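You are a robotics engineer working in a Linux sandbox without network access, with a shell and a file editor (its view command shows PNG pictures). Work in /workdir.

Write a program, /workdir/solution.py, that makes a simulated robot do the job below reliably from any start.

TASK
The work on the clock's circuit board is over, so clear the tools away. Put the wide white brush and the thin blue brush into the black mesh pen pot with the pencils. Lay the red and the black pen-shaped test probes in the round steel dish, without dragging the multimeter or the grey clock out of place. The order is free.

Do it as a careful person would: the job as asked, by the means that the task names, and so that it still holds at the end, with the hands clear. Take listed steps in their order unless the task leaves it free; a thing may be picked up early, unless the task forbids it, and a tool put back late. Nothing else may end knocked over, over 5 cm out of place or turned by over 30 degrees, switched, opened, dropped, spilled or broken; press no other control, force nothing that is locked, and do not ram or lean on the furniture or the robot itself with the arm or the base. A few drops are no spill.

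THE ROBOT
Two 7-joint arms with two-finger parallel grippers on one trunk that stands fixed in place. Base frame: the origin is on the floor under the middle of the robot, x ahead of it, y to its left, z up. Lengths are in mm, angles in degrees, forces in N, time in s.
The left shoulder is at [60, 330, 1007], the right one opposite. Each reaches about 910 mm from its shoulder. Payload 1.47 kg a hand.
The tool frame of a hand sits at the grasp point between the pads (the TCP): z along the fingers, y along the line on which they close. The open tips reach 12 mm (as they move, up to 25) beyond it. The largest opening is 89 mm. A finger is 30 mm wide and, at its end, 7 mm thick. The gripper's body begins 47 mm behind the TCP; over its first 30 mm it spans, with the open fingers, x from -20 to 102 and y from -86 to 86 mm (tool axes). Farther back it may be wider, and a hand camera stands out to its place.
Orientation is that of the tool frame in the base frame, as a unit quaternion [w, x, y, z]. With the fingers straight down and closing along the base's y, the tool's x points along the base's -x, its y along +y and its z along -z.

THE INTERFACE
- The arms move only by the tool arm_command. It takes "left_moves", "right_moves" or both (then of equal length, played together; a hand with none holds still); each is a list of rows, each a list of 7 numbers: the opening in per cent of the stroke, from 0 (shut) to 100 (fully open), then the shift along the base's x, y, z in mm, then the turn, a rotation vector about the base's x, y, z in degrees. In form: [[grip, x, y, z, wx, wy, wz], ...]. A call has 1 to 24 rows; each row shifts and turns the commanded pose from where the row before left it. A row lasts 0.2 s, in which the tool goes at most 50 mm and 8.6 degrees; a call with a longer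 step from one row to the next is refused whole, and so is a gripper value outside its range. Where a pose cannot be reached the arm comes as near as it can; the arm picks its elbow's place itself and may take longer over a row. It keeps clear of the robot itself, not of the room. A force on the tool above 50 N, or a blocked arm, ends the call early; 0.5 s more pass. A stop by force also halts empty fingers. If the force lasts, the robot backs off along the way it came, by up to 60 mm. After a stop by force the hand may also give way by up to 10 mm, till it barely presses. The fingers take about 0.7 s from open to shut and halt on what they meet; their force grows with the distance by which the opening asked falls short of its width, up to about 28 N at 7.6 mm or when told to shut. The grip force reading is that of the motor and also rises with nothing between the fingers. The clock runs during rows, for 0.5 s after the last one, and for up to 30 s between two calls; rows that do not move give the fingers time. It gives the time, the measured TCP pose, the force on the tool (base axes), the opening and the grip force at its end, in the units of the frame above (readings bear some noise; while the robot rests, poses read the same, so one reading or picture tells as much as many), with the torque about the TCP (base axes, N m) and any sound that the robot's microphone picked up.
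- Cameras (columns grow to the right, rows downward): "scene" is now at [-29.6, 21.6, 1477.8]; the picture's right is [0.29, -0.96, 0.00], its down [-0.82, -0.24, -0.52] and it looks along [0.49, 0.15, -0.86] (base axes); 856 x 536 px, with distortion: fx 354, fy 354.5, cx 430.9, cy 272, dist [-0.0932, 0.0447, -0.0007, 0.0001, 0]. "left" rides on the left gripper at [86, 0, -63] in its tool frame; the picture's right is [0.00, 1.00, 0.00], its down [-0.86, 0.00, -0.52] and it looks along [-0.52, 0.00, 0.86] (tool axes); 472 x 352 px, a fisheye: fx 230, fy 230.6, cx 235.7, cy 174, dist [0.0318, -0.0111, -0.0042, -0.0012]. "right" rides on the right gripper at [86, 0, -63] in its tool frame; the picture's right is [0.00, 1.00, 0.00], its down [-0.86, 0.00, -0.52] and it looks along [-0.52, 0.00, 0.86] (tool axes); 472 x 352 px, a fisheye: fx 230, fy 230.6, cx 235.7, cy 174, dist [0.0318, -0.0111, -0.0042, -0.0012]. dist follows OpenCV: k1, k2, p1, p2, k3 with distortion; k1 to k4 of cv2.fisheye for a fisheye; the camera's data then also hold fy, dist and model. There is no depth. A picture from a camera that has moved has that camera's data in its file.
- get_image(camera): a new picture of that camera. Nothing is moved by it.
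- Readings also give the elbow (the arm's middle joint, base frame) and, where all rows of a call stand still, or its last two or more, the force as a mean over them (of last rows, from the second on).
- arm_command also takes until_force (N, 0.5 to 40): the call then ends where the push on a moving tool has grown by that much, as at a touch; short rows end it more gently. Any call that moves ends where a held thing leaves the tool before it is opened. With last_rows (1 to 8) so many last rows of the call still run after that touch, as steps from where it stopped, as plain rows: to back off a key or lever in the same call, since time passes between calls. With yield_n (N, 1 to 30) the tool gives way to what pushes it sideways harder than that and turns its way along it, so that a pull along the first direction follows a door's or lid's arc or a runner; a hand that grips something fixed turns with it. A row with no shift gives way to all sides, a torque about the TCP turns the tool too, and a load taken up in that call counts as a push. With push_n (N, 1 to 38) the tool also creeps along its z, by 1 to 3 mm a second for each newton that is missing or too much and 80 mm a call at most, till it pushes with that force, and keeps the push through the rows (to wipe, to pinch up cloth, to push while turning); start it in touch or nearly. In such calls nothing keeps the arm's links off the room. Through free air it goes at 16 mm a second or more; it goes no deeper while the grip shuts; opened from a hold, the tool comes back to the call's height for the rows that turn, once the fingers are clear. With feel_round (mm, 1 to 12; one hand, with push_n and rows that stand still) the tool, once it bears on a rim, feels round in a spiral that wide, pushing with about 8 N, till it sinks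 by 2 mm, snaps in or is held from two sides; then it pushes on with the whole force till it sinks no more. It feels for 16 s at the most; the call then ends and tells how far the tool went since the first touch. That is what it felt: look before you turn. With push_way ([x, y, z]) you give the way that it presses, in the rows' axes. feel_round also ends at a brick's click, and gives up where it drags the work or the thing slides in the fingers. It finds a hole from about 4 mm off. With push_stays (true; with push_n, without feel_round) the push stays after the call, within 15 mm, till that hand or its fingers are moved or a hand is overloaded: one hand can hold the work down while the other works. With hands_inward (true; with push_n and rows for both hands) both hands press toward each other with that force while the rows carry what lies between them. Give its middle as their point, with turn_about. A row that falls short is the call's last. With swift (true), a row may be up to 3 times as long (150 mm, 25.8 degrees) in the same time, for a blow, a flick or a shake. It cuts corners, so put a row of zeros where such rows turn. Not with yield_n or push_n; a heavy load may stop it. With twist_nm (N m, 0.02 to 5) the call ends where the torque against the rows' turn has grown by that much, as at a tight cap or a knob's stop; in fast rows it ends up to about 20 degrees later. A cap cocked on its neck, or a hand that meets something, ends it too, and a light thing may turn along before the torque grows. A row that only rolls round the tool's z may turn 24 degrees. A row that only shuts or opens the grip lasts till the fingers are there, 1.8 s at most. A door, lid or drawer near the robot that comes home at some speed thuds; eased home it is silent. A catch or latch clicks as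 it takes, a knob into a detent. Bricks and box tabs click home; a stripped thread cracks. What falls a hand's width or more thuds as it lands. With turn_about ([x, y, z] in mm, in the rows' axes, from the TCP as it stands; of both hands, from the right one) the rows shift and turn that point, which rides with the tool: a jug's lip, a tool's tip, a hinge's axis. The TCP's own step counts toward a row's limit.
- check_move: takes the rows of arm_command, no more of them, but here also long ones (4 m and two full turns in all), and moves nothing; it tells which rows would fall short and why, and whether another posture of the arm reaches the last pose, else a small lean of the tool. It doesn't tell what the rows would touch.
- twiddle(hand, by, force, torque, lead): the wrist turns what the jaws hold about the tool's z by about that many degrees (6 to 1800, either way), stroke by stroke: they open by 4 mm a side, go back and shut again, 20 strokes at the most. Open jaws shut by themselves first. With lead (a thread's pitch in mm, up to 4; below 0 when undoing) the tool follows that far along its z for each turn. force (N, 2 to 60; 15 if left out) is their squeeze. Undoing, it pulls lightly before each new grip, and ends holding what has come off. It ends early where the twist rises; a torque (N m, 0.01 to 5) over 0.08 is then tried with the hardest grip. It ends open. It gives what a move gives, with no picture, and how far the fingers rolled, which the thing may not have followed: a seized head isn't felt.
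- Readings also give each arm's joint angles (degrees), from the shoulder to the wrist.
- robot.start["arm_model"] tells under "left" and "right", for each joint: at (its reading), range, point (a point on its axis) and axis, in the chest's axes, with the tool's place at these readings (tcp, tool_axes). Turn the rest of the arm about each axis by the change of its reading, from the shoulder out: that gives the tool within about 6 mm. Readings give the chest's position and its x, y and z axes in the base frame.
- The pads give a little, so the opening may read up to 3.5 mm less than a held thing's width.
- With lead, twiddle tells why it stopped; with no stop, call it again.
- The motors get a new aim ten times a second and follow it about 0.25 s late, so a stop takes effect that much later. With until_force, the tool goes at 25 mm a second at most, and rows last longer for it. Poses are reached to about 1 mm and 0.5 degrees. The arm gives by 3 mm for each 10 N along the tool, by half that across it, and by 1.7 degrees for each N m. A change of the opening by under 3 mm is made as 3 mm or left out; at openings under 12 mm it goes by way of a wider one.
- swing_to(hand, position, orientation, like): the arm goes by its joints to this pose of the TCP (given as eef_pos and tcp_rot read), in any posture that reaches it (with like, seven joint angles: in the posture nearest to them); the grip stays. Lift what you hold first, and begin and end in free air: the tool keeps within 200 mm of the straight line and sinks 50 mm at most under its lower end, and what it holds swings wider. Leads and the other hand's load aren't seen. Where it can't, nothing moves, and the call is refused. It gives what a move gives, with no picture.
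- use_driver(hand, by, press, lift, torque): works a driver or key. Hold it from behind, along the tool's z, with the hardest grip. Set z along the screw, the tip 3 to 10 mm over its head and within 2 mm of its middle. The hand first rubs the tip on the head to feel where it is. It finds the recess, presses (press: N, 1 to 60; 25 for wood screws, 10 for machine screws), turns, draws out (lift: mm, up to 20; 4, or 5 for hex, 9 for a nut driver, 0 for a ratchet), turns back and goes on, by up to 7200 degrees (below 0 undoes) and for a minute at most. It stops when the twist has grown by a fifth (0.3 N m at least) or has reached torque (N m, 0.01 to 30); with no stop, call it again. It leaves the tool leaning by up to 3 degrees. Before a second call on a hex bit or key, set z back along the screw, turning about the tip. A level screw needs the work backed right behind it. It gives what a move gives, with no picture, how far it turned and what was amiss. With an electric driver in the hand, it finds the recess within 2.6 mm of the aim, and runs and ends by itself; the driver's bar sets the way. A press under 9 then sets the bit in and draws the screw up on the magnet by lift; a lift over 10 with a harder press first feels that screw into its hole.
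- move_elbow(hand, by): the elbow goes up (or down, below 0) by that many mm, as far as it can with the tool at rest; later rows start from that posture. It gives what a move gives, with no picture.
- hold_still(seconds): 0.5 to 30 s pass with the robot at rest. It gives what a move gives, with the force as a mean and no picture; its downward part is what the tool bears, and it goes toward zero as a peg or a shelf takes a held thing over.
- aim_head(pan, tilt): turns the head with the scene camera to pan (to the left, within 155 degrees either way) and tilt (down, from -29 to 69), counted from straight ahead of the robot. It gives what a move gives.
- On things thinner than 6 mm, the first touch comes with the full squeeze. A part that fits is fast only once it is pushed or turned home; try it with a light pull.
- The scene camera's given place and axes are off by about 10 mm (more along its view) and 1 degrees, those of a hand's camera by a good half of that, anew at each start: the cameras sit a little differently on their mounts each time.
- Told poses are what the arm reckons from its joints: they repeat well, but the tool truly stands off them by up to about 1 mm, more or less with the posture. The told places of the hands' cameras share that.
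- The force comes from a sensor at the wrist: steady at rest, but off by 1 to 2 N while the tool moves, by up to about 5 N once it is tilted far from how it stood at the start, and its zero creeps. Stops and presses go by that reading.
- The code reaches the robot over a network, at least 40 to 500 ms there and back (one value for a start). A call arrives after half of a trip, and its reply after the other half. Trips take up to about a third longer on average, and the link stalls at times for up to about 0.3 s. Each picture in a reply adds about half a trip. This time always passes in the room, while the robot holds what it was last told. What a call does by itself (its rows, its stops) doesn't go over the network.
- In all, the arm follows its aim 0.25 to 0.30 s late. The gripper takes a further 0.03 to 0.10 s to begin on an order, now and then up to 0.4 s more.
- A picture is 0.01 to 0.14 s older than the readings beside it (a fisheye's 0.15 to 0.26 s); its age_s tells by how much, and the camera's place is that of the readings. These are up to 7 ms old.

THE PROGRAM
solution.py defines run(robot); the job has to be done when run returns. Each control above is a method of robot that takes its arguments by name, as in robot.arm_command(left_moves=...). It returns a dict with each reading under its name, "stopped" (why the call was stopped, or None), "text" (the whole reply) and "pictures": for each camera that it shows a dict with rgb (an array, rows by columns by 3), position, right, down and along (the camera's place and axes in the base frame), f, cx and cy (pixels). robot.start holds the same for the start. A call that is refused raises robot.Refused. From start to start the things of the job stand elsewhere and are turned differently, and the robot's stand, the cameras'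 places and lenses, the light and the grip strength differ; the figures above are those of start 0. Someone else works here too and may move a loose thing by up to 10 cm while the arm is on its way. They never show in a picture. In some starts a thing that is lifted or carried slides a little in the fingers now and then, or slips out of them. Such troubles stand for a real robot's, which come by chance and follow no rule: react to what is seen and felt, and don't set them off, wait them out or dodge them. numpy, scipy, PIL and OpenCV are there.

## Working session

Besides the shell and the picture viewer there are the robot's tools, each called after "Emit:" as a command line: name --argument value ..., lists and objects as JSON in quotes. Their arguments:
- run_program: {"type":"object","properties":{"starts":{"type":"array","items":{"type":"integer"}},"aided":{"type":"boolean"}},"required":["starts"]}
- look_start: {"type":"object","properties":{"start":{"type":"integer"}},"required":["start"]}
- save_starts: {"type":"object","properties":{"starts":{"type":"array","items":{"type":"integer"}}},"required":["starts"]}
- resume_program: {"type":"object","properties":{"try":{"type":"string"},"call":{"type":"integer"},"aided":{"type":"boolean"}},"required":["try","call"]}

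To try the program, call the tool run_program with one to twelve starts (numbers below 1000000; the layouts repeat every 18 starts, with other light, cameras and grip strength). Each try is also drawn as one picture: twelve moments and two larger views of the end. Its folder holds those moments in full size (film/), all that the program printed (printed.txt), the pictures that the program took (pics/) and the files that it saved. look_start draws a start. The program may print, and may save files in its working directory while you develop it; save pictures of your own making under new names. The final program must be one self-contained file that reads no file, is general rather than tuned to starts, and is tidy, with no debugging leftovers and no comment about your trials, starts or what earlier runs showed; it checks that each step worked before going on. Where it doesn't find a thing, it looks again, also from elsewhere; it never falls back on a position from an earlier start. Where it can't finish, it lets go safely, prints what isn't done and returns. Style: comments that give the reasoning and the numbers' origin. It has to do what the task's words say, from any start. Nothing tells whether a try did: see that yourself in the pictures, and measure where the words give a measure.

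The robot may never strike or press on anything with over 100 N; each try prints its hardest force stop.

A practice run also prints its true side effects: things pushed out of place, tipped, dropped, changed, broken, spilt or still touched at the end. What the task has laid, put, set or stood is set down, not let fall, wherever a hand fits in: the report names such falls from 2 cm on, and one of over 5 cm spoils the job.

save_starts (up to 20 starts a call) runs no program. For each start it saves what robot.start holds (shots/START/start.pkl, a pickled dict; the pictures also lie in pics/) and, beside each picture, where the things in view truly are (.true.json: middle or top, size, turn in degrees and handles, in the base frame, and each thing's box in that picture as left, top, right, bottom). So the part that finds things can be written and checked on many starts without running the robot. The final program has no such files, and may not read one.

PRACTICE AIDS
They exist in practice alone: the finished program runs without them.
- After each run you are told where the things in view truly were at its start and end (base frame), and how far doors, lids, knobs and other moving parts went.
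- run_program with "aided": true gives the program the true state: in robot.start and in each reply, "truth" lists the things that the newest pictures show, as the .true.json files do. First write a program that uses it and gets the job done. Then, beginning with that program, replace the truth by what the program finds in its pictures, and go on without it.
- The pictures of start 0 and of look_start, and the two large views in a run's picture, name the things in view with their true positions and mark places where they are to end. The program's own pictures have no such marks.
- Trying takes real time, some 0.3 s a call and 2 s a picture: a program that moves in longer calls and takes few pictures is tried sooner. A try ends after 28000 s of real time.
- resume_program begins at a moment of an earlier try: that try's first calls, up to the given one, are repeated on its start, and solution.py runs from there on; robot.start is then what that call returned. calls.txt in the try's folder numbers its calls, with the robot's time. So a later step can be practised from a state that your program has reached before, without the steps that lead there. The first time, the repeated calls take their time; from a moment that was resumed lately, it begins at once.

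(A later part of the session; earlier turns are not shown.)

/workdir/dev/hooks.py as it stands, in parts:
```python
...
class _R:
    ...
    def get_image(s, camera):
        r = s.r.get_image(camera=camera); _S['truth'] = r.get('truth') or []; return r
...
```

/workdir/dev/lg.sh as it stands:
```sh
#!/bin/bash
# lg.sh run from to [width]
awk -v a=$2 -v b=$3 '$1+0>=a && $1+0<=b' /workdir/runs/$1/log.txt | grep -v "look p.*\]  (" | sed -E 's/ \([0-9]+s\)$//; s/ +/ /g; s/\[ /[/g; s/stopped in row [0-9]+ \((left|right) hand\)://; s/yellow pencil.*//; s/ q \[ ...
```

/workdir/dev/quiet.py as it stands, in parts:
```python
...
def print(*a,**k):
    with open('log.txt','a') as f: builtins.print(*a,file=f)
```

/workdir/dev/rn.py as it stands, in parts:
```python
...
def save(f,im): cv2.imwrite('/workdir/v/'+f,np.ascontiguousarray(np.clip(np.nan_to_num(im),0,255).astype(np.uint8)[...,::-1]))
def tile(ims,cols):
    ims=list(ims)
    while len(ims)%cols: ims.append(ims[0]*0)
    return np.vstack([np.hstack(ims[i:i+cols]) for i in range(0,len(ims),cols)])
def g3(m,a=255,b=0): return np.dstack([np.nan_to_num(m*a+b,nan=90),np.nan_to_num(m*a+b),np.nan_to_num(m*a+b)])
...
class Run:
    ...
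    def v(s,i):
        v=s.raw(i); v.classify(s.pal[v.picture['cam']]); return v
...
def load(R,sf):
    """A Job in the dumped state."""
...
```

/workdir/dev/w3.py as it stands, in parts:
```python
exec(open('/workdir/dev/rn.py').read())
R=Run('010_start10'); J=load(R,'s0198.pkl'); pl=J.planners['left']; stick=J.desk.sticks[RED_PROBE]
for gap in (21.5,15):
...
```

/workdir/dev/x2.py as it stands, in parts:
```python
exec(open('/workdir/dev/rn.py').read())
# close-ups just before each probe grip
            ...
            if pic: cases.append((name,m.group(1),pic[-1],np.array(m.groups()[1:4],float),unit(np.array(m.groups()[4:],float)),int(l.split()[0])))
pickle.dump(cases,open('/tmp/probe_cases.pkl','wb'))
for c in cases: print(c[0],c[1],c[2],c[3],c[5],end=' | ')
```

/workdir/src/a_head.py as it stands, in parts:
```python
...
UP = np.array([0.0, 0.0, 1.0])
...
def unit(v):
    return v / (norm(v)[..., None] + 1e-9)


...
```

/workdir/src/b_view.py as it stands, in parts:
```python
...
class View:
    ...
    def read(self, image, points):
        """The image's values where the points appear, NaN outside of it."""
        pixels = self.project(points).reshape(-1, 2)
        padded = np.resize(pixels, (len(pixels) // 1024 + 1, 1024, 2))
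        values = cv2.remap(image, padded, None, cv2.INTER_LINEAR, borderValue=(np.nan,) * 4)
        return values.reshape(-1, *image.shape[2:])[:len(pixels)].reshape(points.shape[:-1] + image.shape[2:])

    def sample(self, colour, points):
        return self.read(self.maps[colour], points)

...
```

```bash
cd /workdir; cat > dev/x3.py <<'EOF'
exec(open('/workdir/dev/rn.py').read())
import sys
C=pickle.load(open('/tmp/probe_cases.pkl','rb'))
want=sys.argv[1]
seen=set(); ims=[]; out=[]
for name,col,pic,c,a,t in C:
    if col!=want or c[2]>765 or (name,col) in seen or name=='010_start10': continue
    seen.add((name,col))
    R=Run(name); v=R.v(pic)
    ac=unit(np.cross(UP,a))
    pl=c+np.arange(-40,40,.4)[:,None,None]*ac+np.arange(-100,80,.4)[None,:,None]*a
    im=255*(np.nan_to_num(v.read(v.rgb,pl))/255)**0.55
    m=g3(v.sample('black',pl),200,20)
    im=np.ascontiguousarray(np.vstack([im,m])); cv2.putText(im,f'{name} {pic}',(4,20),0,.6,(255,255,0),2); ims.append(im)
save('a.png',tile(ims,4))
EOF
python dev/x3.py red
```

```text
(no output)
```

View /workdir/v/a.png

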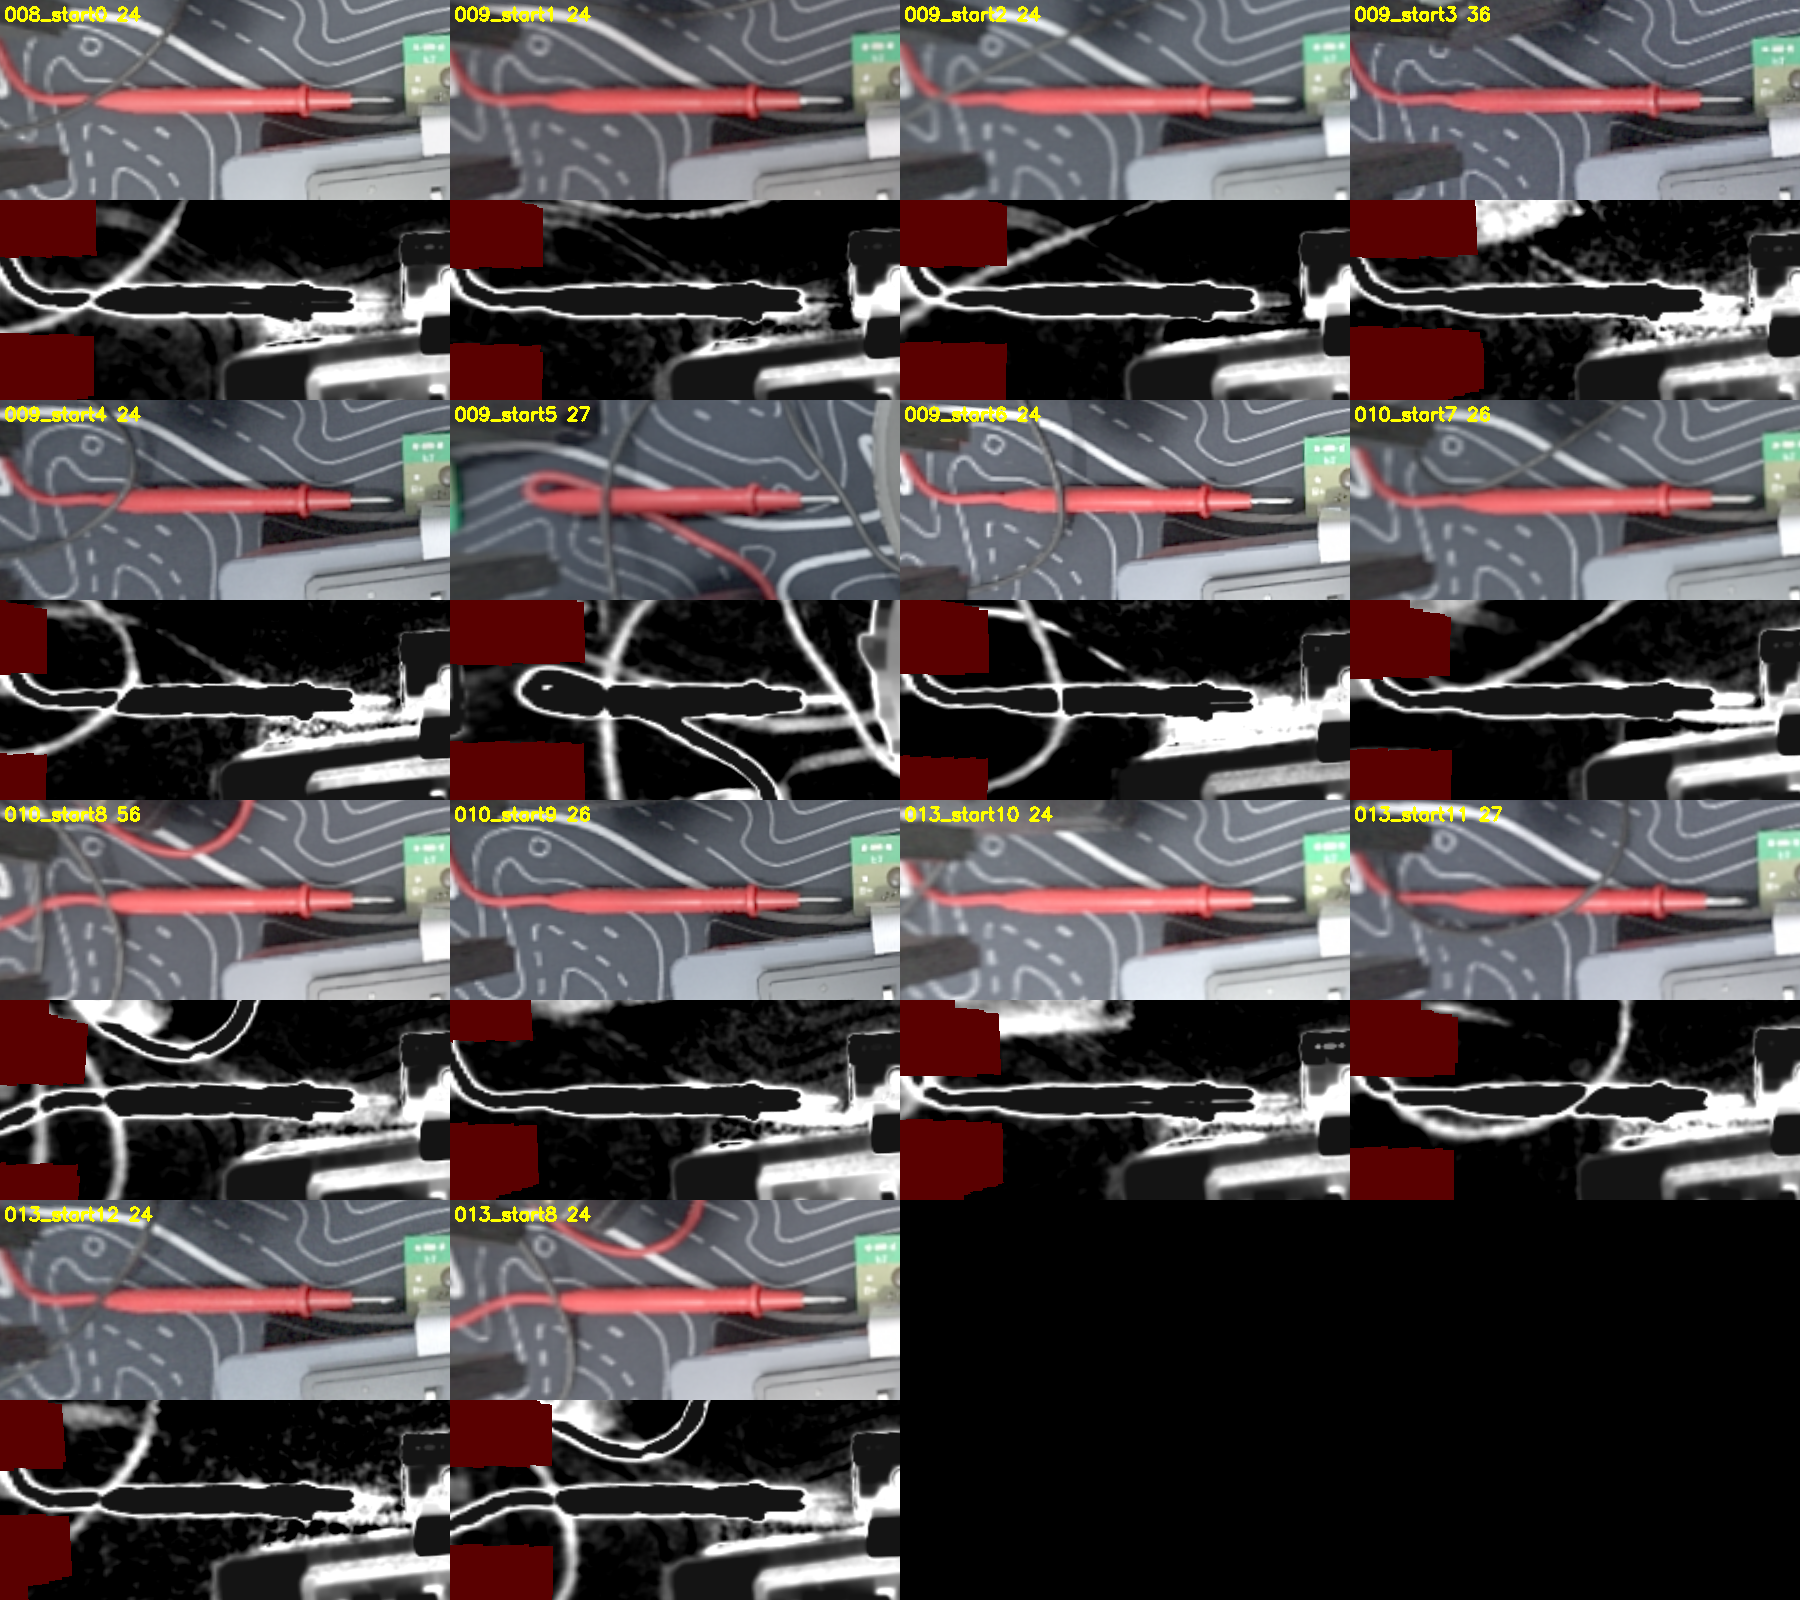

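```bash
cd /workdir; awk 'NR==1 || ($0 ~ /^ *(1[0-9][0-9]) /)' runs/013_start11/calls.txt | cut -c1-150 | sed -n '1p;30,75p'; cat build.py
```

```text
1 1.1 s arm_command
128 271.4 s swing_to
129 273.2 s arm_command
130 274.5 s hold_still
131 274.7 s get_image
132 278.2 s swing_to
133 279.6 s hold_still
134 279.8 s get_image
135 285.0 s swing_to
136 286.3 s hold_still
137 286.6 s get_image
138 305.4 s arm_command
139 308.0 s swing_to
140 309.3 s hold_still
141 309.6 s get_image
142 310.9 s arm_command
143 314.5 s arm_command
144 315.8 s hold_still
145 316.1 s get_image
146 317.3 s arm_command
147 318.7 s arm_command
148 320.3 s arm_command
149 321.7 s arm_command
150 324.1 s arm_command
151 324.6 s check_move
152 328.2 s arm_command
153 329.5 s hold_still
154 329.8 s get_image
155 332.0 s arm_command
156 332.3 s check_move
157 335.5 s arm_command
158 337.6 s arm_command
159 339.1 s arm_command
160 340.9 s arm_command
161 342.5 s swing_to
162 344.2 s arm_command
163 345.5 s hold_still
164 345.8 s get_image
165 350.4 s swing_to
166 351.8 s hold_still
167 352.0 s get_image
168 355.0 s swing_to
169 356.3 s hold_still
170 356.6 s get_image
171 368.3 s swing_to
172 370.2 s swing_to
173 371.5 s hold_still
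import glob,sys
s=''.join(open(f).read() for f in sorted(glob.glob('/workdir/src/[a-z]_*.py')))
if 'final' not in sys.argv: s+=open('/workdir/dev/hooks.py').read()
for a in sys.argv[1:]:
    if a.endswith('.py'): s+=open(a).read()
open('/workdir/solution.py','w').write(s); compile(s,'solution.py','exec'); print(len(s.splitlines()),'lines')
```

```bash
cd /workdir; sed -n 108,128p runs/013_start11/calls.txt; cat > dev/e7.py <<'EOF'

def run(robot):
    import pickle
    def show(r, tag):
        T = r.get('truth') or []
        builtins.print(tag, r.get('t'), r.get('left_eef_pos'), r.get('left_finger_gap'), r.get('left_contact_force'), r.get('stopped'), r.get('sound'),
              [(t['name'][:6], t['centre'], t.get('tilt')) for t in T if any(w in t['name'] for w in ('probe', 'multim'))])
    def pics(i):
        for cam in ('left', 'scene'):
            r = robot.get_image(camera=cam)
            cv2.imwrite(f'x{i:02d}_{cam}.png', r['pictures'][cam]['rgb'][..., ::-1])
        show(r, 'pic')
    show(robot.start, 'start')
    robot.aim_head(pan=32, tilt=48)
    pics(0)
    for i in range(1, 7):
        r = robot.arm_command(left_moves=[[0, 0, 0, -4, 0, 0, 0]] * 2, until_force=2)
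        show(r, 'move'); pics(i)
EOF
python build.py dev/e7.py
```

```text
108 236.6 s arm_command
109 237.9 s hold_still
110 238.2 s get_image
111 239.5 s arm_command
112 240.9 s arm_command
113 242.5 s arm_command
114 243.5 s arm_command
115 249.5 s arm_command
116 252.1 s arm_command
117 252.5 s check_move
118 258.1 s arm_command
119 259.1 s arm_command
120 260.4 s hold_still
121 260.7 s get_image
122 262.8 s arm_command
123 263.1 s check_move
124 265.0 s arm_command
125 266.9 s arm_command
126 268.1 s swing_to
127 269.8 s swing_to
128 271.4 s swing_to
1642 lines
```

Emit:
resume_program --try "013_start11" --call 123 --aided true

```text
start 11: the program ran to its end; ended at 278 s after 21 calls; force stops 0; side effects: probe red is still touched; lead black is still touched; picture: runs/014_start11/film.png
truly, at the start (base frame, mm): flat brush middle [679.0, 106.0, 774.0], turned 171.0 degrees; pen pot middle [656.0, -258.0, 802.0], turned 115.0 degrees; fine brush middle [559.0, -131.0, 756.0], turned -20.0 degrees; test probe middle [657.0, 271.0, 759.0], turned -88.0 degrees; steel parts dish middle [630.0, 460.0, 774.0], turned -90.0 degrees; test probe middle [703.0, 350.0, 758.0], turned -90.0 degrees; multimeter middle [540.0, 284.0, 768.0], turned 158.0 degrees; alarm clock middle [705.0, 196.0, 772.0], turned -95.0 degrees; range dial middle [542.0, 289.0, 785.0], turned to 135.0 degrees (shut 0.0, open 270.0); test lead plug middle [546.0, 323.0, 788.0], turned 158.0 degrees; test lead plug middle [552.0, 336.0, 788.0], turned 158.0 degrees; test lead middle [533.0, 325.0, 710.0]; ribbon cable middle [667.0, 196.0, 777.0], its own corners [[664.0, 204.0, 762.0], [664.0, 187.0, 762.0], [677.0, 187.0, 788.0], [678.0, 204.0, 788.0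]], 53% lying open; clock circuit board middle [649.0, 189.0, 757.0], turned -90.0 degrees; computer mouse middle [647.0, 11.0, 773.0], turned -91.0 degrees; short pencil middle [647.0, -249.0, 823.0], turned 115.0 degrees
truly, at the end (base frame, mm): flat brush middle [679.0, 106.0, 774.0], turned 171.0 degrees; pen pot middle [656.0, -258.0, 802.0], turned 115.0 degrees; fine brush middle [559.0, -131.0, 756.0], turned -20.0 degrees; test probe middle [625.0, 471.0, 784.0], turned 30.0 degrees; steel parts dish middle [630.0, 460.0, 774.0], turned -90.0 degrees; test probe middle [642.0, 451.0, 774.0], turned 33.0 degrees; multimeter middle [545.0, 300.0, 768.0], turned 159.0 degrees; alarm clock middle [705.0, 196.0, 772.0], turned -95.0 degrees; test lead middle [599.0, 443.0, 780.0]; test lead plug middle [555.0, 352.0, 788.0], turned 159.0 degrees; phone power button middle [648.0, 570.0, 759.0], slid to -0.0 (shut 0.0, open 1.0); test lead plug middle [550.0, 339.0, 788.0], turned 159.0 degrees; volume down button middle [669.0, 577.0, 759.0], slid to -0.0 (shut 0.0, open 1.0); phone middle [623.0, 599.0, 758.0], turned -70.0 degrees; volume up button middle [679.0, 581.0, 759.0], slid to -0.0 (shut 0.0, open 1.0); range dial middle [546.0, 304.0, 785.0], turned to 135.0 degrees (shut 0.0, open 270.0)
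truly, parts that move: range dial turns from 0 (shut) to 270 (open) degrees: 135 at the start, 135 to 135 on the way, 135 at the end; menu mouse button slides from 0 (shut) to 1 (open) mm: -0 at the start, -0 to -0 on the way, -0 at the end; main mouse button slides from 0 (shut) to 1 (open) mm: -0 at the start, -0 to -0 on the way, -0 at the end; keypad enter key slides from 0 (shut) to 4 (open) mm: -0 at the start, -0 to -0 on the way, -0 at the end; keypad period key slides from 0 (shut) to 4 (open) mm: -0 at the start, -0 to -0 on the way, -0 at the end; keypad zero key slides from 0 (shut) to 4 (open) mm: -0 at the start, -0 to -0 on the way, -0 at the end; keypad three key slides from 0 (shut) to 4 (open) mm: -0 at the start, -0 to -0 on the way, -0 at the end; right key slides from 0 (shut) to 4 (open) mm: -0 at the start, -0 to -0 on the way, -0 at the end
start 263.1 [603.5, 460.7, 854.8] 9.2 [0.1, -0.2, -0.4] None None [('test p', [625.0, 472.0, 833.0], 22), ('test p', [642.0, 451.0, 774.0], 14), ('multim', [545.0, 300.0, 768.0], 2)]
pic None None None None None None [('test p', [625.0, 472.0, 833.0], 22), ('test p', [642.0, 451.0, 774.0], 14), ('multim', [545.0, 300.0, 768.0], 2)]
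move 266.7 [603.6, 460.8, 846.3] 9.2 [0.2, 0.0, -0.3] None None [('test p', [625.0, 472.0, 824.0], 22), ('test p', [642.0, 451.0, 774.0], 21), ('multim', [545.0, 300.0, 768.0], 2)]
pic None None None None None None [('test p', [625.0, 472.0, 824.0], 22), ('test p', [642.0, 451.0, 774.0], 22), ('multim', [545.0, 300.0, 768.0], 2)]
move 268.9 [603.6, 460.9, 838.1] 9.2 [0.1, 0.0, -0.5] None None [('test p', [625.0, 472.0, 816.0], 22), ('test p', [642.0, 451.0, 774.0], 23), ('multim', [545.0, 300.0, 768.0], 2)]
pic None None None None None None [('test p', [625.0, 472.0, 816.0], 22), ('test p', [642.0, 451.0, 774.0], 23), ('multim', [545.0, 300.0, 768.0], 2)]
move 271.0 [603.6, 460.8, 830.4] 9.2 [0.2, 0.1, -0.5] stopped in row 2 (left hand): the held thing left the tool; the commanded pose is now the measured one None [('test p', [625.0, 472.0, 808.0], 22), ('test p', [642.0, 451.0, 774.0], 23), ('multim', [545.0, 300.0, 768.0], 2)]
pic None None None None None None [('test p', [625.0, 472.0, 808.0], 22), ('test p', [642.0, 451.0, 774.0], 23), ('multim', [545.0, 300.0, 768.0], 2)]
move 273.2 [603.9, 460.6, 822.2] 9.2 [0.3, 0.1, -0.6] None None [('test p', [625.0, 472.0, 800.0], 22), ('test p', [642.0, 451.0, 774.0], 22), ('multim', [545.0, 300.0, 768.0], 2)]
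pic None None None None None None [('test p', [625.0, 472.0, 800.0], 22), ('test p', [642.0, 451.0, 774.0], 22), ('multim', [545.0, 300.0, 768.0], 2)]
move 275.3 [604.0, 460.6, 814.7] 9.2 [0.3, 0.1, 0.2] None None [('test p', [625.0, 472.0, 793.0], 22), ('test p', [642.0, 451.0, 774.0], 22), ('multim', [545.0, 300.0, 768.0], 2)]
pic None None None None None None [('test p', [625.0, 472.0, 793.0], 22), ('test p', [642.0, 451.0, 774.0], 22), ('multim', [545.0, 300.0, 768.0], 2)]
move 277.4 [603.3, 460.5, 806.4] 9.2 [0.4, 0.2, 0.0] None None [('test p', [625.0, 471.0, 784.0], 22), ('test p', [642.0, 451.0, 774.0], 22), ('multim', [545.0, 300.0, 768.0], 2)]
pic None None None None None None [('test p', [625.0, 471.0, 784.0], 22), ('test p', [642.0, 451.0, 774.0], 22), ('multim', [545.0, 300.0, 768.0], 2)]
```

```bash
cd /workdir
for r in 009_start3 009_start5 009_start6 010_start7 009_start4 013_start8; do echo == $r; grep -E "choose_grip left|jaws left.*gap (8|9|10|11|12|13)\.|PRINT|multim" runs/$r/log.txt | sed -E 's/ +/ /g; s/ q \[[^]]*\]//; s/look (p[0-9]+).*(multim[^ ]* [^ ]* [^ ]*).*/\1 \2/' | cut -c1-130 | head -14; done
```

```text
== 009_start3
 4 p000 multim[566, 317, 766]y-105t0
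 111 choose_grip left dish cost 43 grip 22 s -28 [707.5 381.8 780.9] z [ -7. 14. -99.] x [ 1. 99. 14.] (4s)
 125 PRINT Setback: the black probe is not where it was.
 145 choose_grip left dish cost 51 grip 27 s -29 [707.2 381.2 780.1] z [ -7. 7. -100.] x [ 0. 100. 7.] (4s)
 180 PRINT Setback: the black probe slipped out of the fingers.
 200 choose_grip left dish cost 13 grip 4 s -13 [711.8 352.5 780.1] z [ 10. 3. -100.] x [-50. -86. -7.] (4s)
 229 jaws left [712.8 354.7 781. ] gap 8.7 F [0.5, -0.4, -0.6] (3s)
 265 PRINT Setback: the black probe did not go into its place.
 265 PRINT no way to put the black probe in its place
 309 choose_grip left dish cost 57 grip 41 s -20 [657.5 291.7 780.9] z [ -6. -14. -99.] x [ 4. -99. 14.] (4s)
 340 jaws left [656.3 293.6 782.2] gap 8.7 F [0.4, 0.1, -0.6] (3s)
 369 PRINT Setback: the red probe did not go into its place.
 421 choose_grip left dish cost 16 grip 2 s -11 [592.6 224.3 778.9] z [ 6. 3. -100.] x [88. 46. 7.] (6s)
 448 jaws left [591.9 223.9 780.2] gap 8.7 F [0.5, -0.4, -0.2] (3s)
== 009_start5
 4 p000 multim[510, 316, 766]y-1t0
 106 choose_grip left dish cost 18 grip 3 s 0 [758.7 530.3 779.9] z [ 14. 1. -99.] x [98. 11. 14.] (2s)
 129 jaws left [754.5 528.8 780.8] gap 8.5 F [-0.1, 0.1, -0.1] (3s)
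 155 PRINT Setback: the black probe did not go into its place.
 155 PRINT no way to put the black probe in its place
 197 choose_grip left dish cost 104 grip 86 s 3 [583.2 363. 779.1] z [ 1. -7. -100.] x [-12. 99. -7.] (4s)
 223 jaws left [583.4 363.3 781.3] gap 9.2 F [-0.1, 0.1, -0.4] (4s)
== 009_start6
 4 p000 multim[568, 313, 766]y-12t0
 103 choose_grip left dish cost 15 grip 4 s -19 [703.5 419.8 778.3] z [ 0. -7. -100.] x [ 3. -100. 7.] (5s)
 130 jaws left [701.7 418.2 780.1] gap 8.8 F [-0.1, -0.2, 0.8] (7s)
 185 choose_grip left dish cost 51 grip 38 s -14 [655.6 335.8 777.3] z [ 0. 0. -100.] x [ 3. -100. 0.] (4s)
 212 jaws left [655. 335.1 778.8] gap 9.2 F [-0.2, 0.1, 0.2] (6s)
 298 PRINT Setback: the fingers missed the blue brush.
 352 PRINT Setback: the pot is not where it was.
 421 PRINT Setback: the pot is not where it was.
 485 PRINT Setback: the blue brush slipped out of the fingers.
 512 PRINT Setback: the blue brush is not where it was.
 641 PRINT Setback: the pot is not where it was.
 705 choose_grip left mat cost inf (0s)
 705 PRINT Setback: no way to take the white brush.
 746 choose_grip left mat cost inf (0s)
== 010_start7
 5 p000 multim[471, 302, 766]y-18t0
 111 choose_grip left dish grip 2 s -6 [603.9 356.7 780.2] z [ 7. 0. -100.] x [ 1. -100. -0.] (7s)
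 142 jaws left [602.9 355.1 780. ] gap 8.7 F [0.0, 0.6, 0.6] (4s)
 227 choose_grip left dish grip 4 s -22 [555.2 292.8 779. ] z [ 0. 0. -100.] x [ 4. -100. 0.] (4s)
 256 jaws left [553.8 297.1 782.4] gap 8.7 F [0.3, 0.2, 0.4] (6s)
 275 PRINT Setback: the red probe slipped out of the fingers.
 427 PRINT Setback: the fingers missed the blue brush.
 512 PRINT Setback: the blue brush slipped out of the fingers.
== 009_start4
 4 p000 multim[569, 346, 766]y180t0
 96 choose_grip left dish cost 16 grip 5 s -19 [706.6 420.9 779. ] z [ -0. -7. -100.] x [ -0. -100. 7.] (5s)
 122 jaws left [704.3 421.4 782.3] gap 9.3 F [0.2, -0.2, 0.1] (9s)
 176 choose_grip left dish cost 21 grip 7 s -25 [657.4 346. 779. ] z [ -0. 7. -100.] x [ 3. -100. -7.] (4s)
 200 jaws left [656.8 348.6 780.8] gap 8.3 F [0.1, 0.0, 0.1] (7s)
 422 PRINT Setback: the pot is not where it was.
 422 PRINT no way to put the white brush in its place
 431 PRINT Setback: no clear way for the right arm.
 431 PRINT Setback: no clear way for the right arm.
 431 PRINT Setback: no clear way for the right arm.
 431 PRINT Setback: no clear way for the right arm.
 431 PRINT Setback: no clear way for the right arm.
 431 PRINT Setback: no clear way for the right arm.
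 431 PRINT Setback: no clear way for the right arm.
== 013_start8
 4 p000 multim[510, 299, 766]y-50t0
 116 choose_grip left dish grip 14 gap 22 s -21 [770.2 453.8 780.4] z [ 7. -7. -100.] x [100. 2. 7.] (4s)
 144 jaws left [770.2 454.3 779.4] gap 8.8 F [-0.5, 1.3, 2.8] (4s)
 211 choose_grip left dish grip 101 gap 22 s -13 [606.3 285.2 779.3] z [ -0. 7. -100.] x [ 3. -100. -7.] (10s)
 247 jaws left [606.4 285.2 778.9] gap 9.1 F [-0.4, 1.3, 4.8] (5s)
```

```bash
cd /workdir; cat > dev/x4.py <<'EOF'
exec(open('/workdir/dev/rn.py').read())
ims=[]
for name,n in (('009_start6',26),('009_start5',29),('010_start7',28),('009_start4',26),('013_start8',26),('009_start3',26)):
    p=pickle.load(open(glob.glob(f'/workdir/runs/{name}/p{n:03d}*')[0],'rb'))
    im=np.ascontiguousarray(255*(p['rgb']/255.)**0.6); cv2.putText(im,f'{name} {n}',(4,20),0,.6,(255,255,0),2); ims.append(im)
save('a.png',tile(ims,3))
EOF
python dev/x4.py
```

```text
(no output)
```

View /workdir/v/a.png

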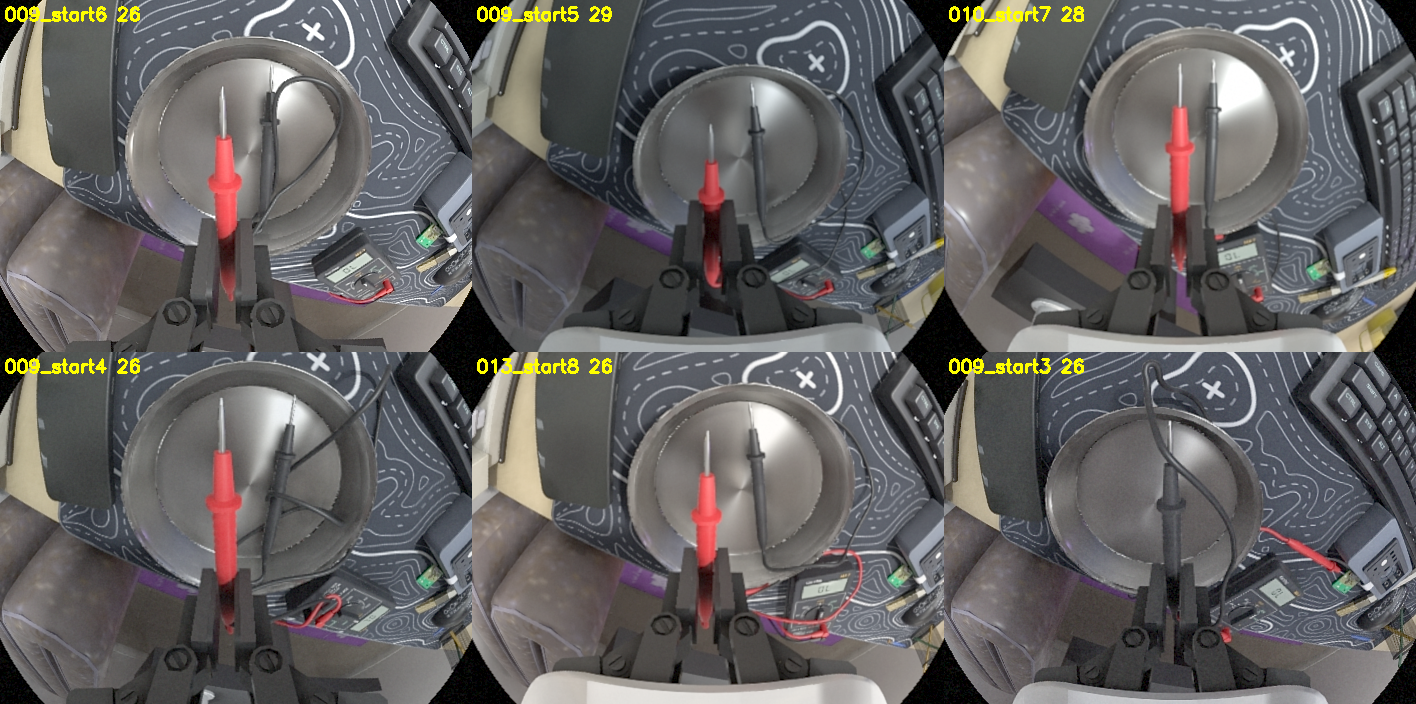

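```bash
cd /workdir; dev/lg.sh 010_start7 268 277 200 | tail -5; echo; dev/lg.sh 013_start10 295 560 200 | grep -v "follow\|find_home" | cut -c1-190; echo; dev/lg.sh 013_start12 255 345 220 | grep -v "follow\|find_home"
```

```text
 268 see_in_hand [27.2 2. 22.9] [100. 0. -0.] world red probe [522.9 467.4 833.8] [64 76 0] sc 0.00
 271 follow left [500.2 446.9 855.7] gap 8.4 F [0.7, 0.3, -0.3] 
 275 feel SETBACK the red probe slipped out of the fingers
 275 lower SETBACK the red probe slipped out of the fingers
 275 PRINT Setback: the red probe slipped out of the fingers.

 299 find_stick blue brush [489.4 -42.1 756.3] [-2 -100 2] sc 0.94 home False
 299 choose_grip right pot grip 56 gap 12 s 63 [486.2 -104.8 779.9] z [14. 5. -99.] x [1. 100. 5.]
 310 jaws right [477.8 -22.4 967.1] gap 12.8 F [0.0, 0.0, 0.2] 
 313 seen blue brush [489.7 -43.6 756.3] [-2 -100 2] sc 0.97 apart 1.8
 318 feel to [486.1 -104.8 799.9] right [486. -104.8 799. ] gap 12.8 F [-0.5, -0.7, 1.0] 
 320 seen blue brush [489.8 -42.4 756.3] [-2 -100 2] sc 0.92 apart 0.6
 323 feel to [486.5 -104.8 785.9] right [486.2 -104.4 786.1] gap 12.8 F [-0.2, -0.3, 0.9] 
 325 feel to [486.5 -104.8 773.9] right [487.1 -104.9 780.1] gap 12.8 F [-1.0, -0.5, 1.3]  the force
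 328 jaws right [489.2 -103.9 782.5] gap 0.0 F [0.2, -0.5, 9.5] 
 329 jaws right [489.2 -104.1 782.5] gap 12.8 F [-0.5, -0.4, 0.9] 
 329 pick_up SETBACK the fingers missed the blue brush
 329 PRINT Setback: the fingers missed the blue brush.
 338 look p035 right cam [569.9 -111. 1025. ] fine b[511, -44, 756]y-105t30
 349 find_stick blue brush [511.2 -44.5 756. ] [-26 -96 1] sc 0.92 home False
 349 choose_grip right pot grip 226 gap 12 s 64 [493.2 -106. 780.2] z [10. 11. -99.] x [-25. -96. -13.]
 349 choose_grip right mat grip 53 gap 19 s -49 [524.2 2.7 777.7] z [-0. -1. -100.] x [26. 96. -1.]
 360 jaws right [478. -22.6 967. ] gap 19.1 F [-0.3, 0.0, 0.0] 
 363 seen blue brush [511.3 -45.2 756. ] [-27 -96 1] sc 0.95 apart 0.9
 369 feel to [524.6 2.5 797.7] right [524.5 2.8 797. ] gap 19.1 F [-0.3, 0.4, 0.4] 
 370 seen blue brush [512. -45. 756.] [-26 -96 1] sc 0.87 apart 0.9
 373 feel to [525. 2.4 783.7] right [524.8 3.1 784.2] gap 19.1 F [0.1, 0.4, 0.6] 
 375 feel to [525. 2.4 771.7] right [525.3 3.3 778.3] gap 19.1 F [-0.6, 0.1, 1.0]  the force on 
 378 jaws right [526.3 4.2 780.9] gap 0.0 F [-0.7, 0.4, 8.8] 
 380 jaws right [526.2 4.1 781.2] gap 18.8 F [-0.2, 0.6, 0.4] 
 380 pick_up SETBACK the fingers missed the blue brush
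 380 PRINT Setback: the fingers missed the blue brush.
 388 look p040 right cam [592.5 -115.9 1024.2] fine b[504, -42, 756]y-107t150
 400 find_stick blue brush [503.8 -43. 755.9] [-30 -95 1] sc 0.95 home False
 400 choose_grip right pot grip 61 gap 12 s 58 [484.4 -97.5 779.3] z [13. -5. -99.] x [-30. -95. 1.]
 409 jaws right [464.1 -20.9 961.6] gap 12.8 F [-1.1, -0.5, 0.9] 
 415 seen blue brush [503.8 -41.7 755.8] [-30 -95 1] sc 0.56 apart 1.4
 420 feel to [483.9 -97.4 799.3] right [484.5 -97.3 799.6] gap 12.5 F [-0.8, 0.0, 0.3] 
 422 seen blue brush [502.8 -43.1 755.9] [-30 -95 1] sc 0.34 apart 0.7
 422 pick_up SETBACK the blue brush is not where it was
 422 PRINT Setback: the blue brush is not where it was.
 442 find_stick blue brush [503.9 -42.9 756.3] [-30 -95 1] sc 0.94 home False
 442 choose_grip right pot grip 42 gap 12 s 58 [484.6 -97.5 779.3] z [13. -5. -99.] x [-30. -95. 1.]
 452 jaws right [473.7 -24.8 965.3] gap 12.8 F [-0.8, -0.5, 0.6] 
 458 seen blue brush [503. -43.2 756.3] [-30 -95 1] sc 0.54 apart 1.0
 463 feel to [483.8 -97.3 799.3] right [482.9 -97.3 799.7] gap 12.8 F [-0.9, -0.1, 0.4] 
 464 seen blue brush [503.6 -41.4 756.3] [-30 -95 1] sc 0.65 apart 1.5
 468 feel to [483.7 -97.2 785.3] right [484.1 -97.6 784.9] gap 12.8 F [-1.0, -0.1, 0.2] 
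 470 feel to [483.7 -97.2 773.3] right [483.2 -97.1 779.4] gap 12.8 F [-0.5, -0.5, 1.0]  the force on
 473 jaws right [484.4 -95.3 781.7] gap 0.0 F [-1.3, -0.6, 1.1]  the held thing left the tool; the commanded pose is now the measured one 
 474 jaws right [484.5 -95.3 781.7] gap 12.8 F [-0.6, -0.4, 0.2] 
 474 pick_up SETBACK the fingers missed the blue brush
 474 PRINT Setback: the fingers missed the blue brush.
 482 look p050 right cam [585.7 -112.9 1024.6] fine b[509, -44, 756]y-106t150
 494 find_stick blue brush [509.3 -44. 756.2] [-28 -96 0] sc 0.93 home False
 494 choose_grip right pot NONE
 494 choose_grip right mat grip 58 gap 19 s -41 [520.8 -4.6 779.4] z [-4. -13. -99.] x [28. 95. -14.]
 505 jaws right [474.1 -24.9 965.6] gap 18.8 F [-1.2, -0.8, 0.6] 
 508 seen blue brush [509.2 -45.5 756.2] [-28 -96 0] sc 0.94 apart 1.5
 513 feel to [521. -4.7 799.4] right [520.5 -4.5 800. ] gap 18.8 F [-0.6, 0.4, 0.1] 
 515 seen blue brush [509.3 -45.2 756.2] [-28 -96 0] sc 0.83 apart 1.2
 518 feel to [521.1 -4.7 785.4] right [521.4 -4. 785.6] gap 18.8 F [-0.4, 0.6, -0.3] 
 520 feel to [521.1 -4.7 773.4] right [521.4 -3.9 779.9] gap 18.8 F [-0.6, 0.4, 0.2]  the force on 
 523 jaws right [522.4 -3.8 779.3] gap 4.3 F [-0.8, -0.4, 4.6] 
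 525 pick_up held [-38.6 0. 28.7] [-99. 0. 14.]
 531 carry clear 44 elbow [270.0, -262.1, 1207.0]
 536 feel to [642.2 -204. 792.7] right [642.7 -204.1 792. ] gap 4.3 F [-0.2, 0.8, -0.4] 
 538 feel to [642.2 -204. 763.7] right [643. -204.1 779.4] gap 4.3 F [0.2, 0.7, -0.2]  the force o
 538 lower True cost 49 z [-14. 0. -99.] x [99. -0. -14.] off [0.8 -0.1 0.7] blue brush [600.7 -204.4 756.4] [-100 0 0] sc 0.00
 540 jaws right [643.2 -204.1 779.9] gap 16.8 F [0.3, 0.2, 0.5] 
 547 look p055 right cam [654.5 -297.9 1024.6] fine b[601, -206, 756]y-180t150
 559 find_stick blue brush [600.9 -206.4 756.3] [-100 0 0] sc 0.95 home False
 559 choose_grip right pot grip 0 gap 19 s 54 [546.9 -206.6 777.6] z [0. 0. -100.] x [100. 0. 0.]

 255 carry clear 44 elbow [201.0, 345.2, 1269.0]
 257 look p026 left cam [623. 524.3 913.3] test p[565, 477, 833]y40t3 test p[589, 458, 773]y48t68
 264 feel to [550.8 464.9 807.5] left [550.9 464.7 812.7] gap 9.2 F [1.3, 0.1, -0.3]  the force on th
 264 lower False cost 26 z [-6. -5. -100.] x [76. 64. -7.] off [0.1 -0.2 19.2] red probe [563.8 475.7 791.5] [76 64 0] sc 0.00
 268 look p027 left cam [630. 518. 913.2] test p[572, 471, 833]y40t3
 274 feel to [556.3 457.2 807.5] left [556.8 458. 807.1] gap 9.2 F [1.0, -0.4, 0.1] 
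 277 feel to [556.3 457.2 778.5] left [556.9 458.1 800.6] gap 9.2 F [1.6, 0.1, 0.0]  the force on the 
 277 lower True cost 46 z [-6. -5. -100.] x [76. 64. -7.] off [0.6 0.9 7.1] red probe [569.9 469. 779.4] [77 64 0] sc 0.00
 278 jaws left [556.8 458. 800.4] gap 22.0 F [0.7, -0.2, -0.4] 
 286 look p028 left cam [639.8 350.4 1030.9] test p[572, 470, 775]y40t11 steel [579, 459, 774]y-91t0 test p[589, 458, 773]y48t67
 299 find_stick black probe [578.8 471. 822.5] [68 71 -19] sc 0.45 home False
 299 choose_grip left dish grip 21 gap 22 s -9 [574.9 466.8 839.8] z [-18. -19. -97.] x [-67. -70. 26.]
 312 jaws left [562.7 480.6 965. ] gap 21.2 F [1.0, -0.2, -0.8] 
 318 seen black probe [562.4 469.4 824.9] [70 68 -19] sc 0.47 apart 18.0
 318 pick_up SETBACK the black probe is not where it was
 318 PRINT Setback: the black probe is not where it was.
 338 find_stick black probe [401.3 406.5 798.6] [75 -11 66] sc 0.85 home False
```

```bash
cd /workdir; cat dev/e6.py; ls runs/012_start0 | head; tail -45 runs/012_start0/log.txt | cut -c1-150 | head -20; grep -n "" runs/013_start10/calls.txt | awk '$2>296 && $2<312' 
```

```text
def run(robot):
    robot = _R(robot)
    arm = Arm(robot, 'right')
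    def out(*a):
        with open('exp.txt', 'a') as f: builtins.print(*a, file=f)
    tool = turn(UP, -90.) @ np.diag([-1.0, 1, -1])
    arm.swing(arm.chain.inverse(np.array([[440, -20, 900.]]), tool[None])[0][0])
    arm.jaws(16); out('gap', arm.gap, arm.tool[:, 1])
    arm.follow([(np.array([440, -20, 790.]), tool)])
    for x in list(range(446, 418, -1)) + list(range(418, 380, -3)):
        arm.follow([(np.array([x, -20, arm.position[2]]), tool)])
        hit = arm.feel(np.array([x, -20, 708.]), 1.5, 2)
        out(x, hit, arm.position, arm.reply['right_contact_force'])
        arm.shift(UP * 4)
    arm.shift(UP * 120)
calls.txt
exp.txt
film.png
log.txt
printed.txt
solution.py
  115 feel to [420. -20. 708.] right [420.2 -20.3 728. ] q [ 35  26   4 127  -5  26 -45] gap 15.6 F [-0.2, -0.2, 1.0] stopped in row 4 (right hand): t
  116 follow right [420.2 -20.1 732.6] q [ 35  25   5 127  -5  27 -45] gap 15.6 F [0.7, -0.1, 0.6]   (2s)
  118 follow right [419.4 -20.2 732.3] q [ 35  25   5 127  -4  27 -46] gap 15.6 F [0.4, -0.4, 0.6]   (1s)
  119 feel to [419. -20. 708.] right [419.1 -20.9 726.8] q [ 35  26   5 127  -4  26 -45] gap 15.6 F [-0.3, -0.3, 1.0] stopped in row 4 (right hand): t
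  120 follow right [419.3 -20.6 731.5] q [ 34  25   5 127  -4  26 -45] gap 15.6 F [0.5, -0.2, 0.5]   (1s)
  121 follow right [417.9 -20.  731.4] q [ 35  25   5 127  -5  27 -45] gap 15.6 F [0.2, 0.1, 0.6]   (1s)
  123 feel to [418. -20. 708.] right [417.7 -20.  725.3] q [ 35  26   4 127  -5  26 -44] gap 15.6 F [-0.7, -0.4, 0.7] stopped in row 5 (right hand): t
  124 follow right [418.3 -19.5 729.9] q [ 35  25   5 127  -5  26 -45] gap 15.6 F [0.2, 0.0, 0.0]   (2s)
  125 follow right [414.7 -20.1 729.6] q [ 35  25   5 128  -5  26 -45] gap 15.6 F [0.7, -0.4, 0.3]   (2s)
  127 feel to [415. -20. 708.] right [414.5 -19.7 722.2] q [ 35  26   5 127  -5  25 -44] gap 15.6 F [0.1, -0.1, 0.5] stopped in row 6 (right hand): th
  128 follow right [414.5 -19.9 726.1] q [ 35  26   5 128  -5  26 -45] gap 15.6 F [0.4, 0.1, 0.3]   (2s)
  130 follow right [411.8 -20.1 726.1] q [ 35  25   5 128  -5  25 -44] gap 15.6 F [0.8, 0.0, 0.1]   (1s)
  131 feel to [412. -20. 708.] right [412.1 -19.5 721.1] q [ 35  26   5 128  -5  25 -44] gap 15.6 F [-0.1, -0.1, 1.3] stopped in row 5 (right hand): t
  132 follow right [412.1 -20.2 725.6] q [ 35  26   5 128  -5  25 -44] gap 15.6 F [0.2, 0.2, 0.4]   (2s)
  134 follow right [408.6 -19.7 725.2] q [ 35  25   5 129  -5  25 -44] gap 15.6 F [0.4, -0.4, 0.3]   (1s)
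  135 feel to [409. -20. 708.] right [409.1 -19.3 720. ] q [ 35  26   5 128  -5  24 -44] gap 15.6 F [0.3, -0.2, 0.8] stopped in row 5 (right hand): th
  136 follow right [408.9 -19.8 724.2] q [ 35  26   5 128  -5  25 -44] gap 15.6 F [0.4, -0.1, 0.5]   (1s)
  138 follow right [406.2 -20.3 724.2] q [ 35  25   5 129  -5  25 -44] gap 15.6 F [0.4, -0.1, 0.5]   (1s)
  139 feel to [406. -20. 708.] right [406.1 -20.3 718.9] q [ 35  26   5 129  -5  24 -44] gap 15.6 F [-0.1, -0.2, 0.7] stopped in row 5 (right hand): t
  140 follow right [406.2 -20.3 722.4] q [ 35  25   5 129  -5  24 -44] gap 15.6 F [0.5, 0.0, 0.3]   (2s)
134:134 297.4 s swing_to
135:135 298.8 s hold_still
136:136 299.2 s get_image
137:137 309.7 s arm_command
138:138 311.4 s swing_to
```

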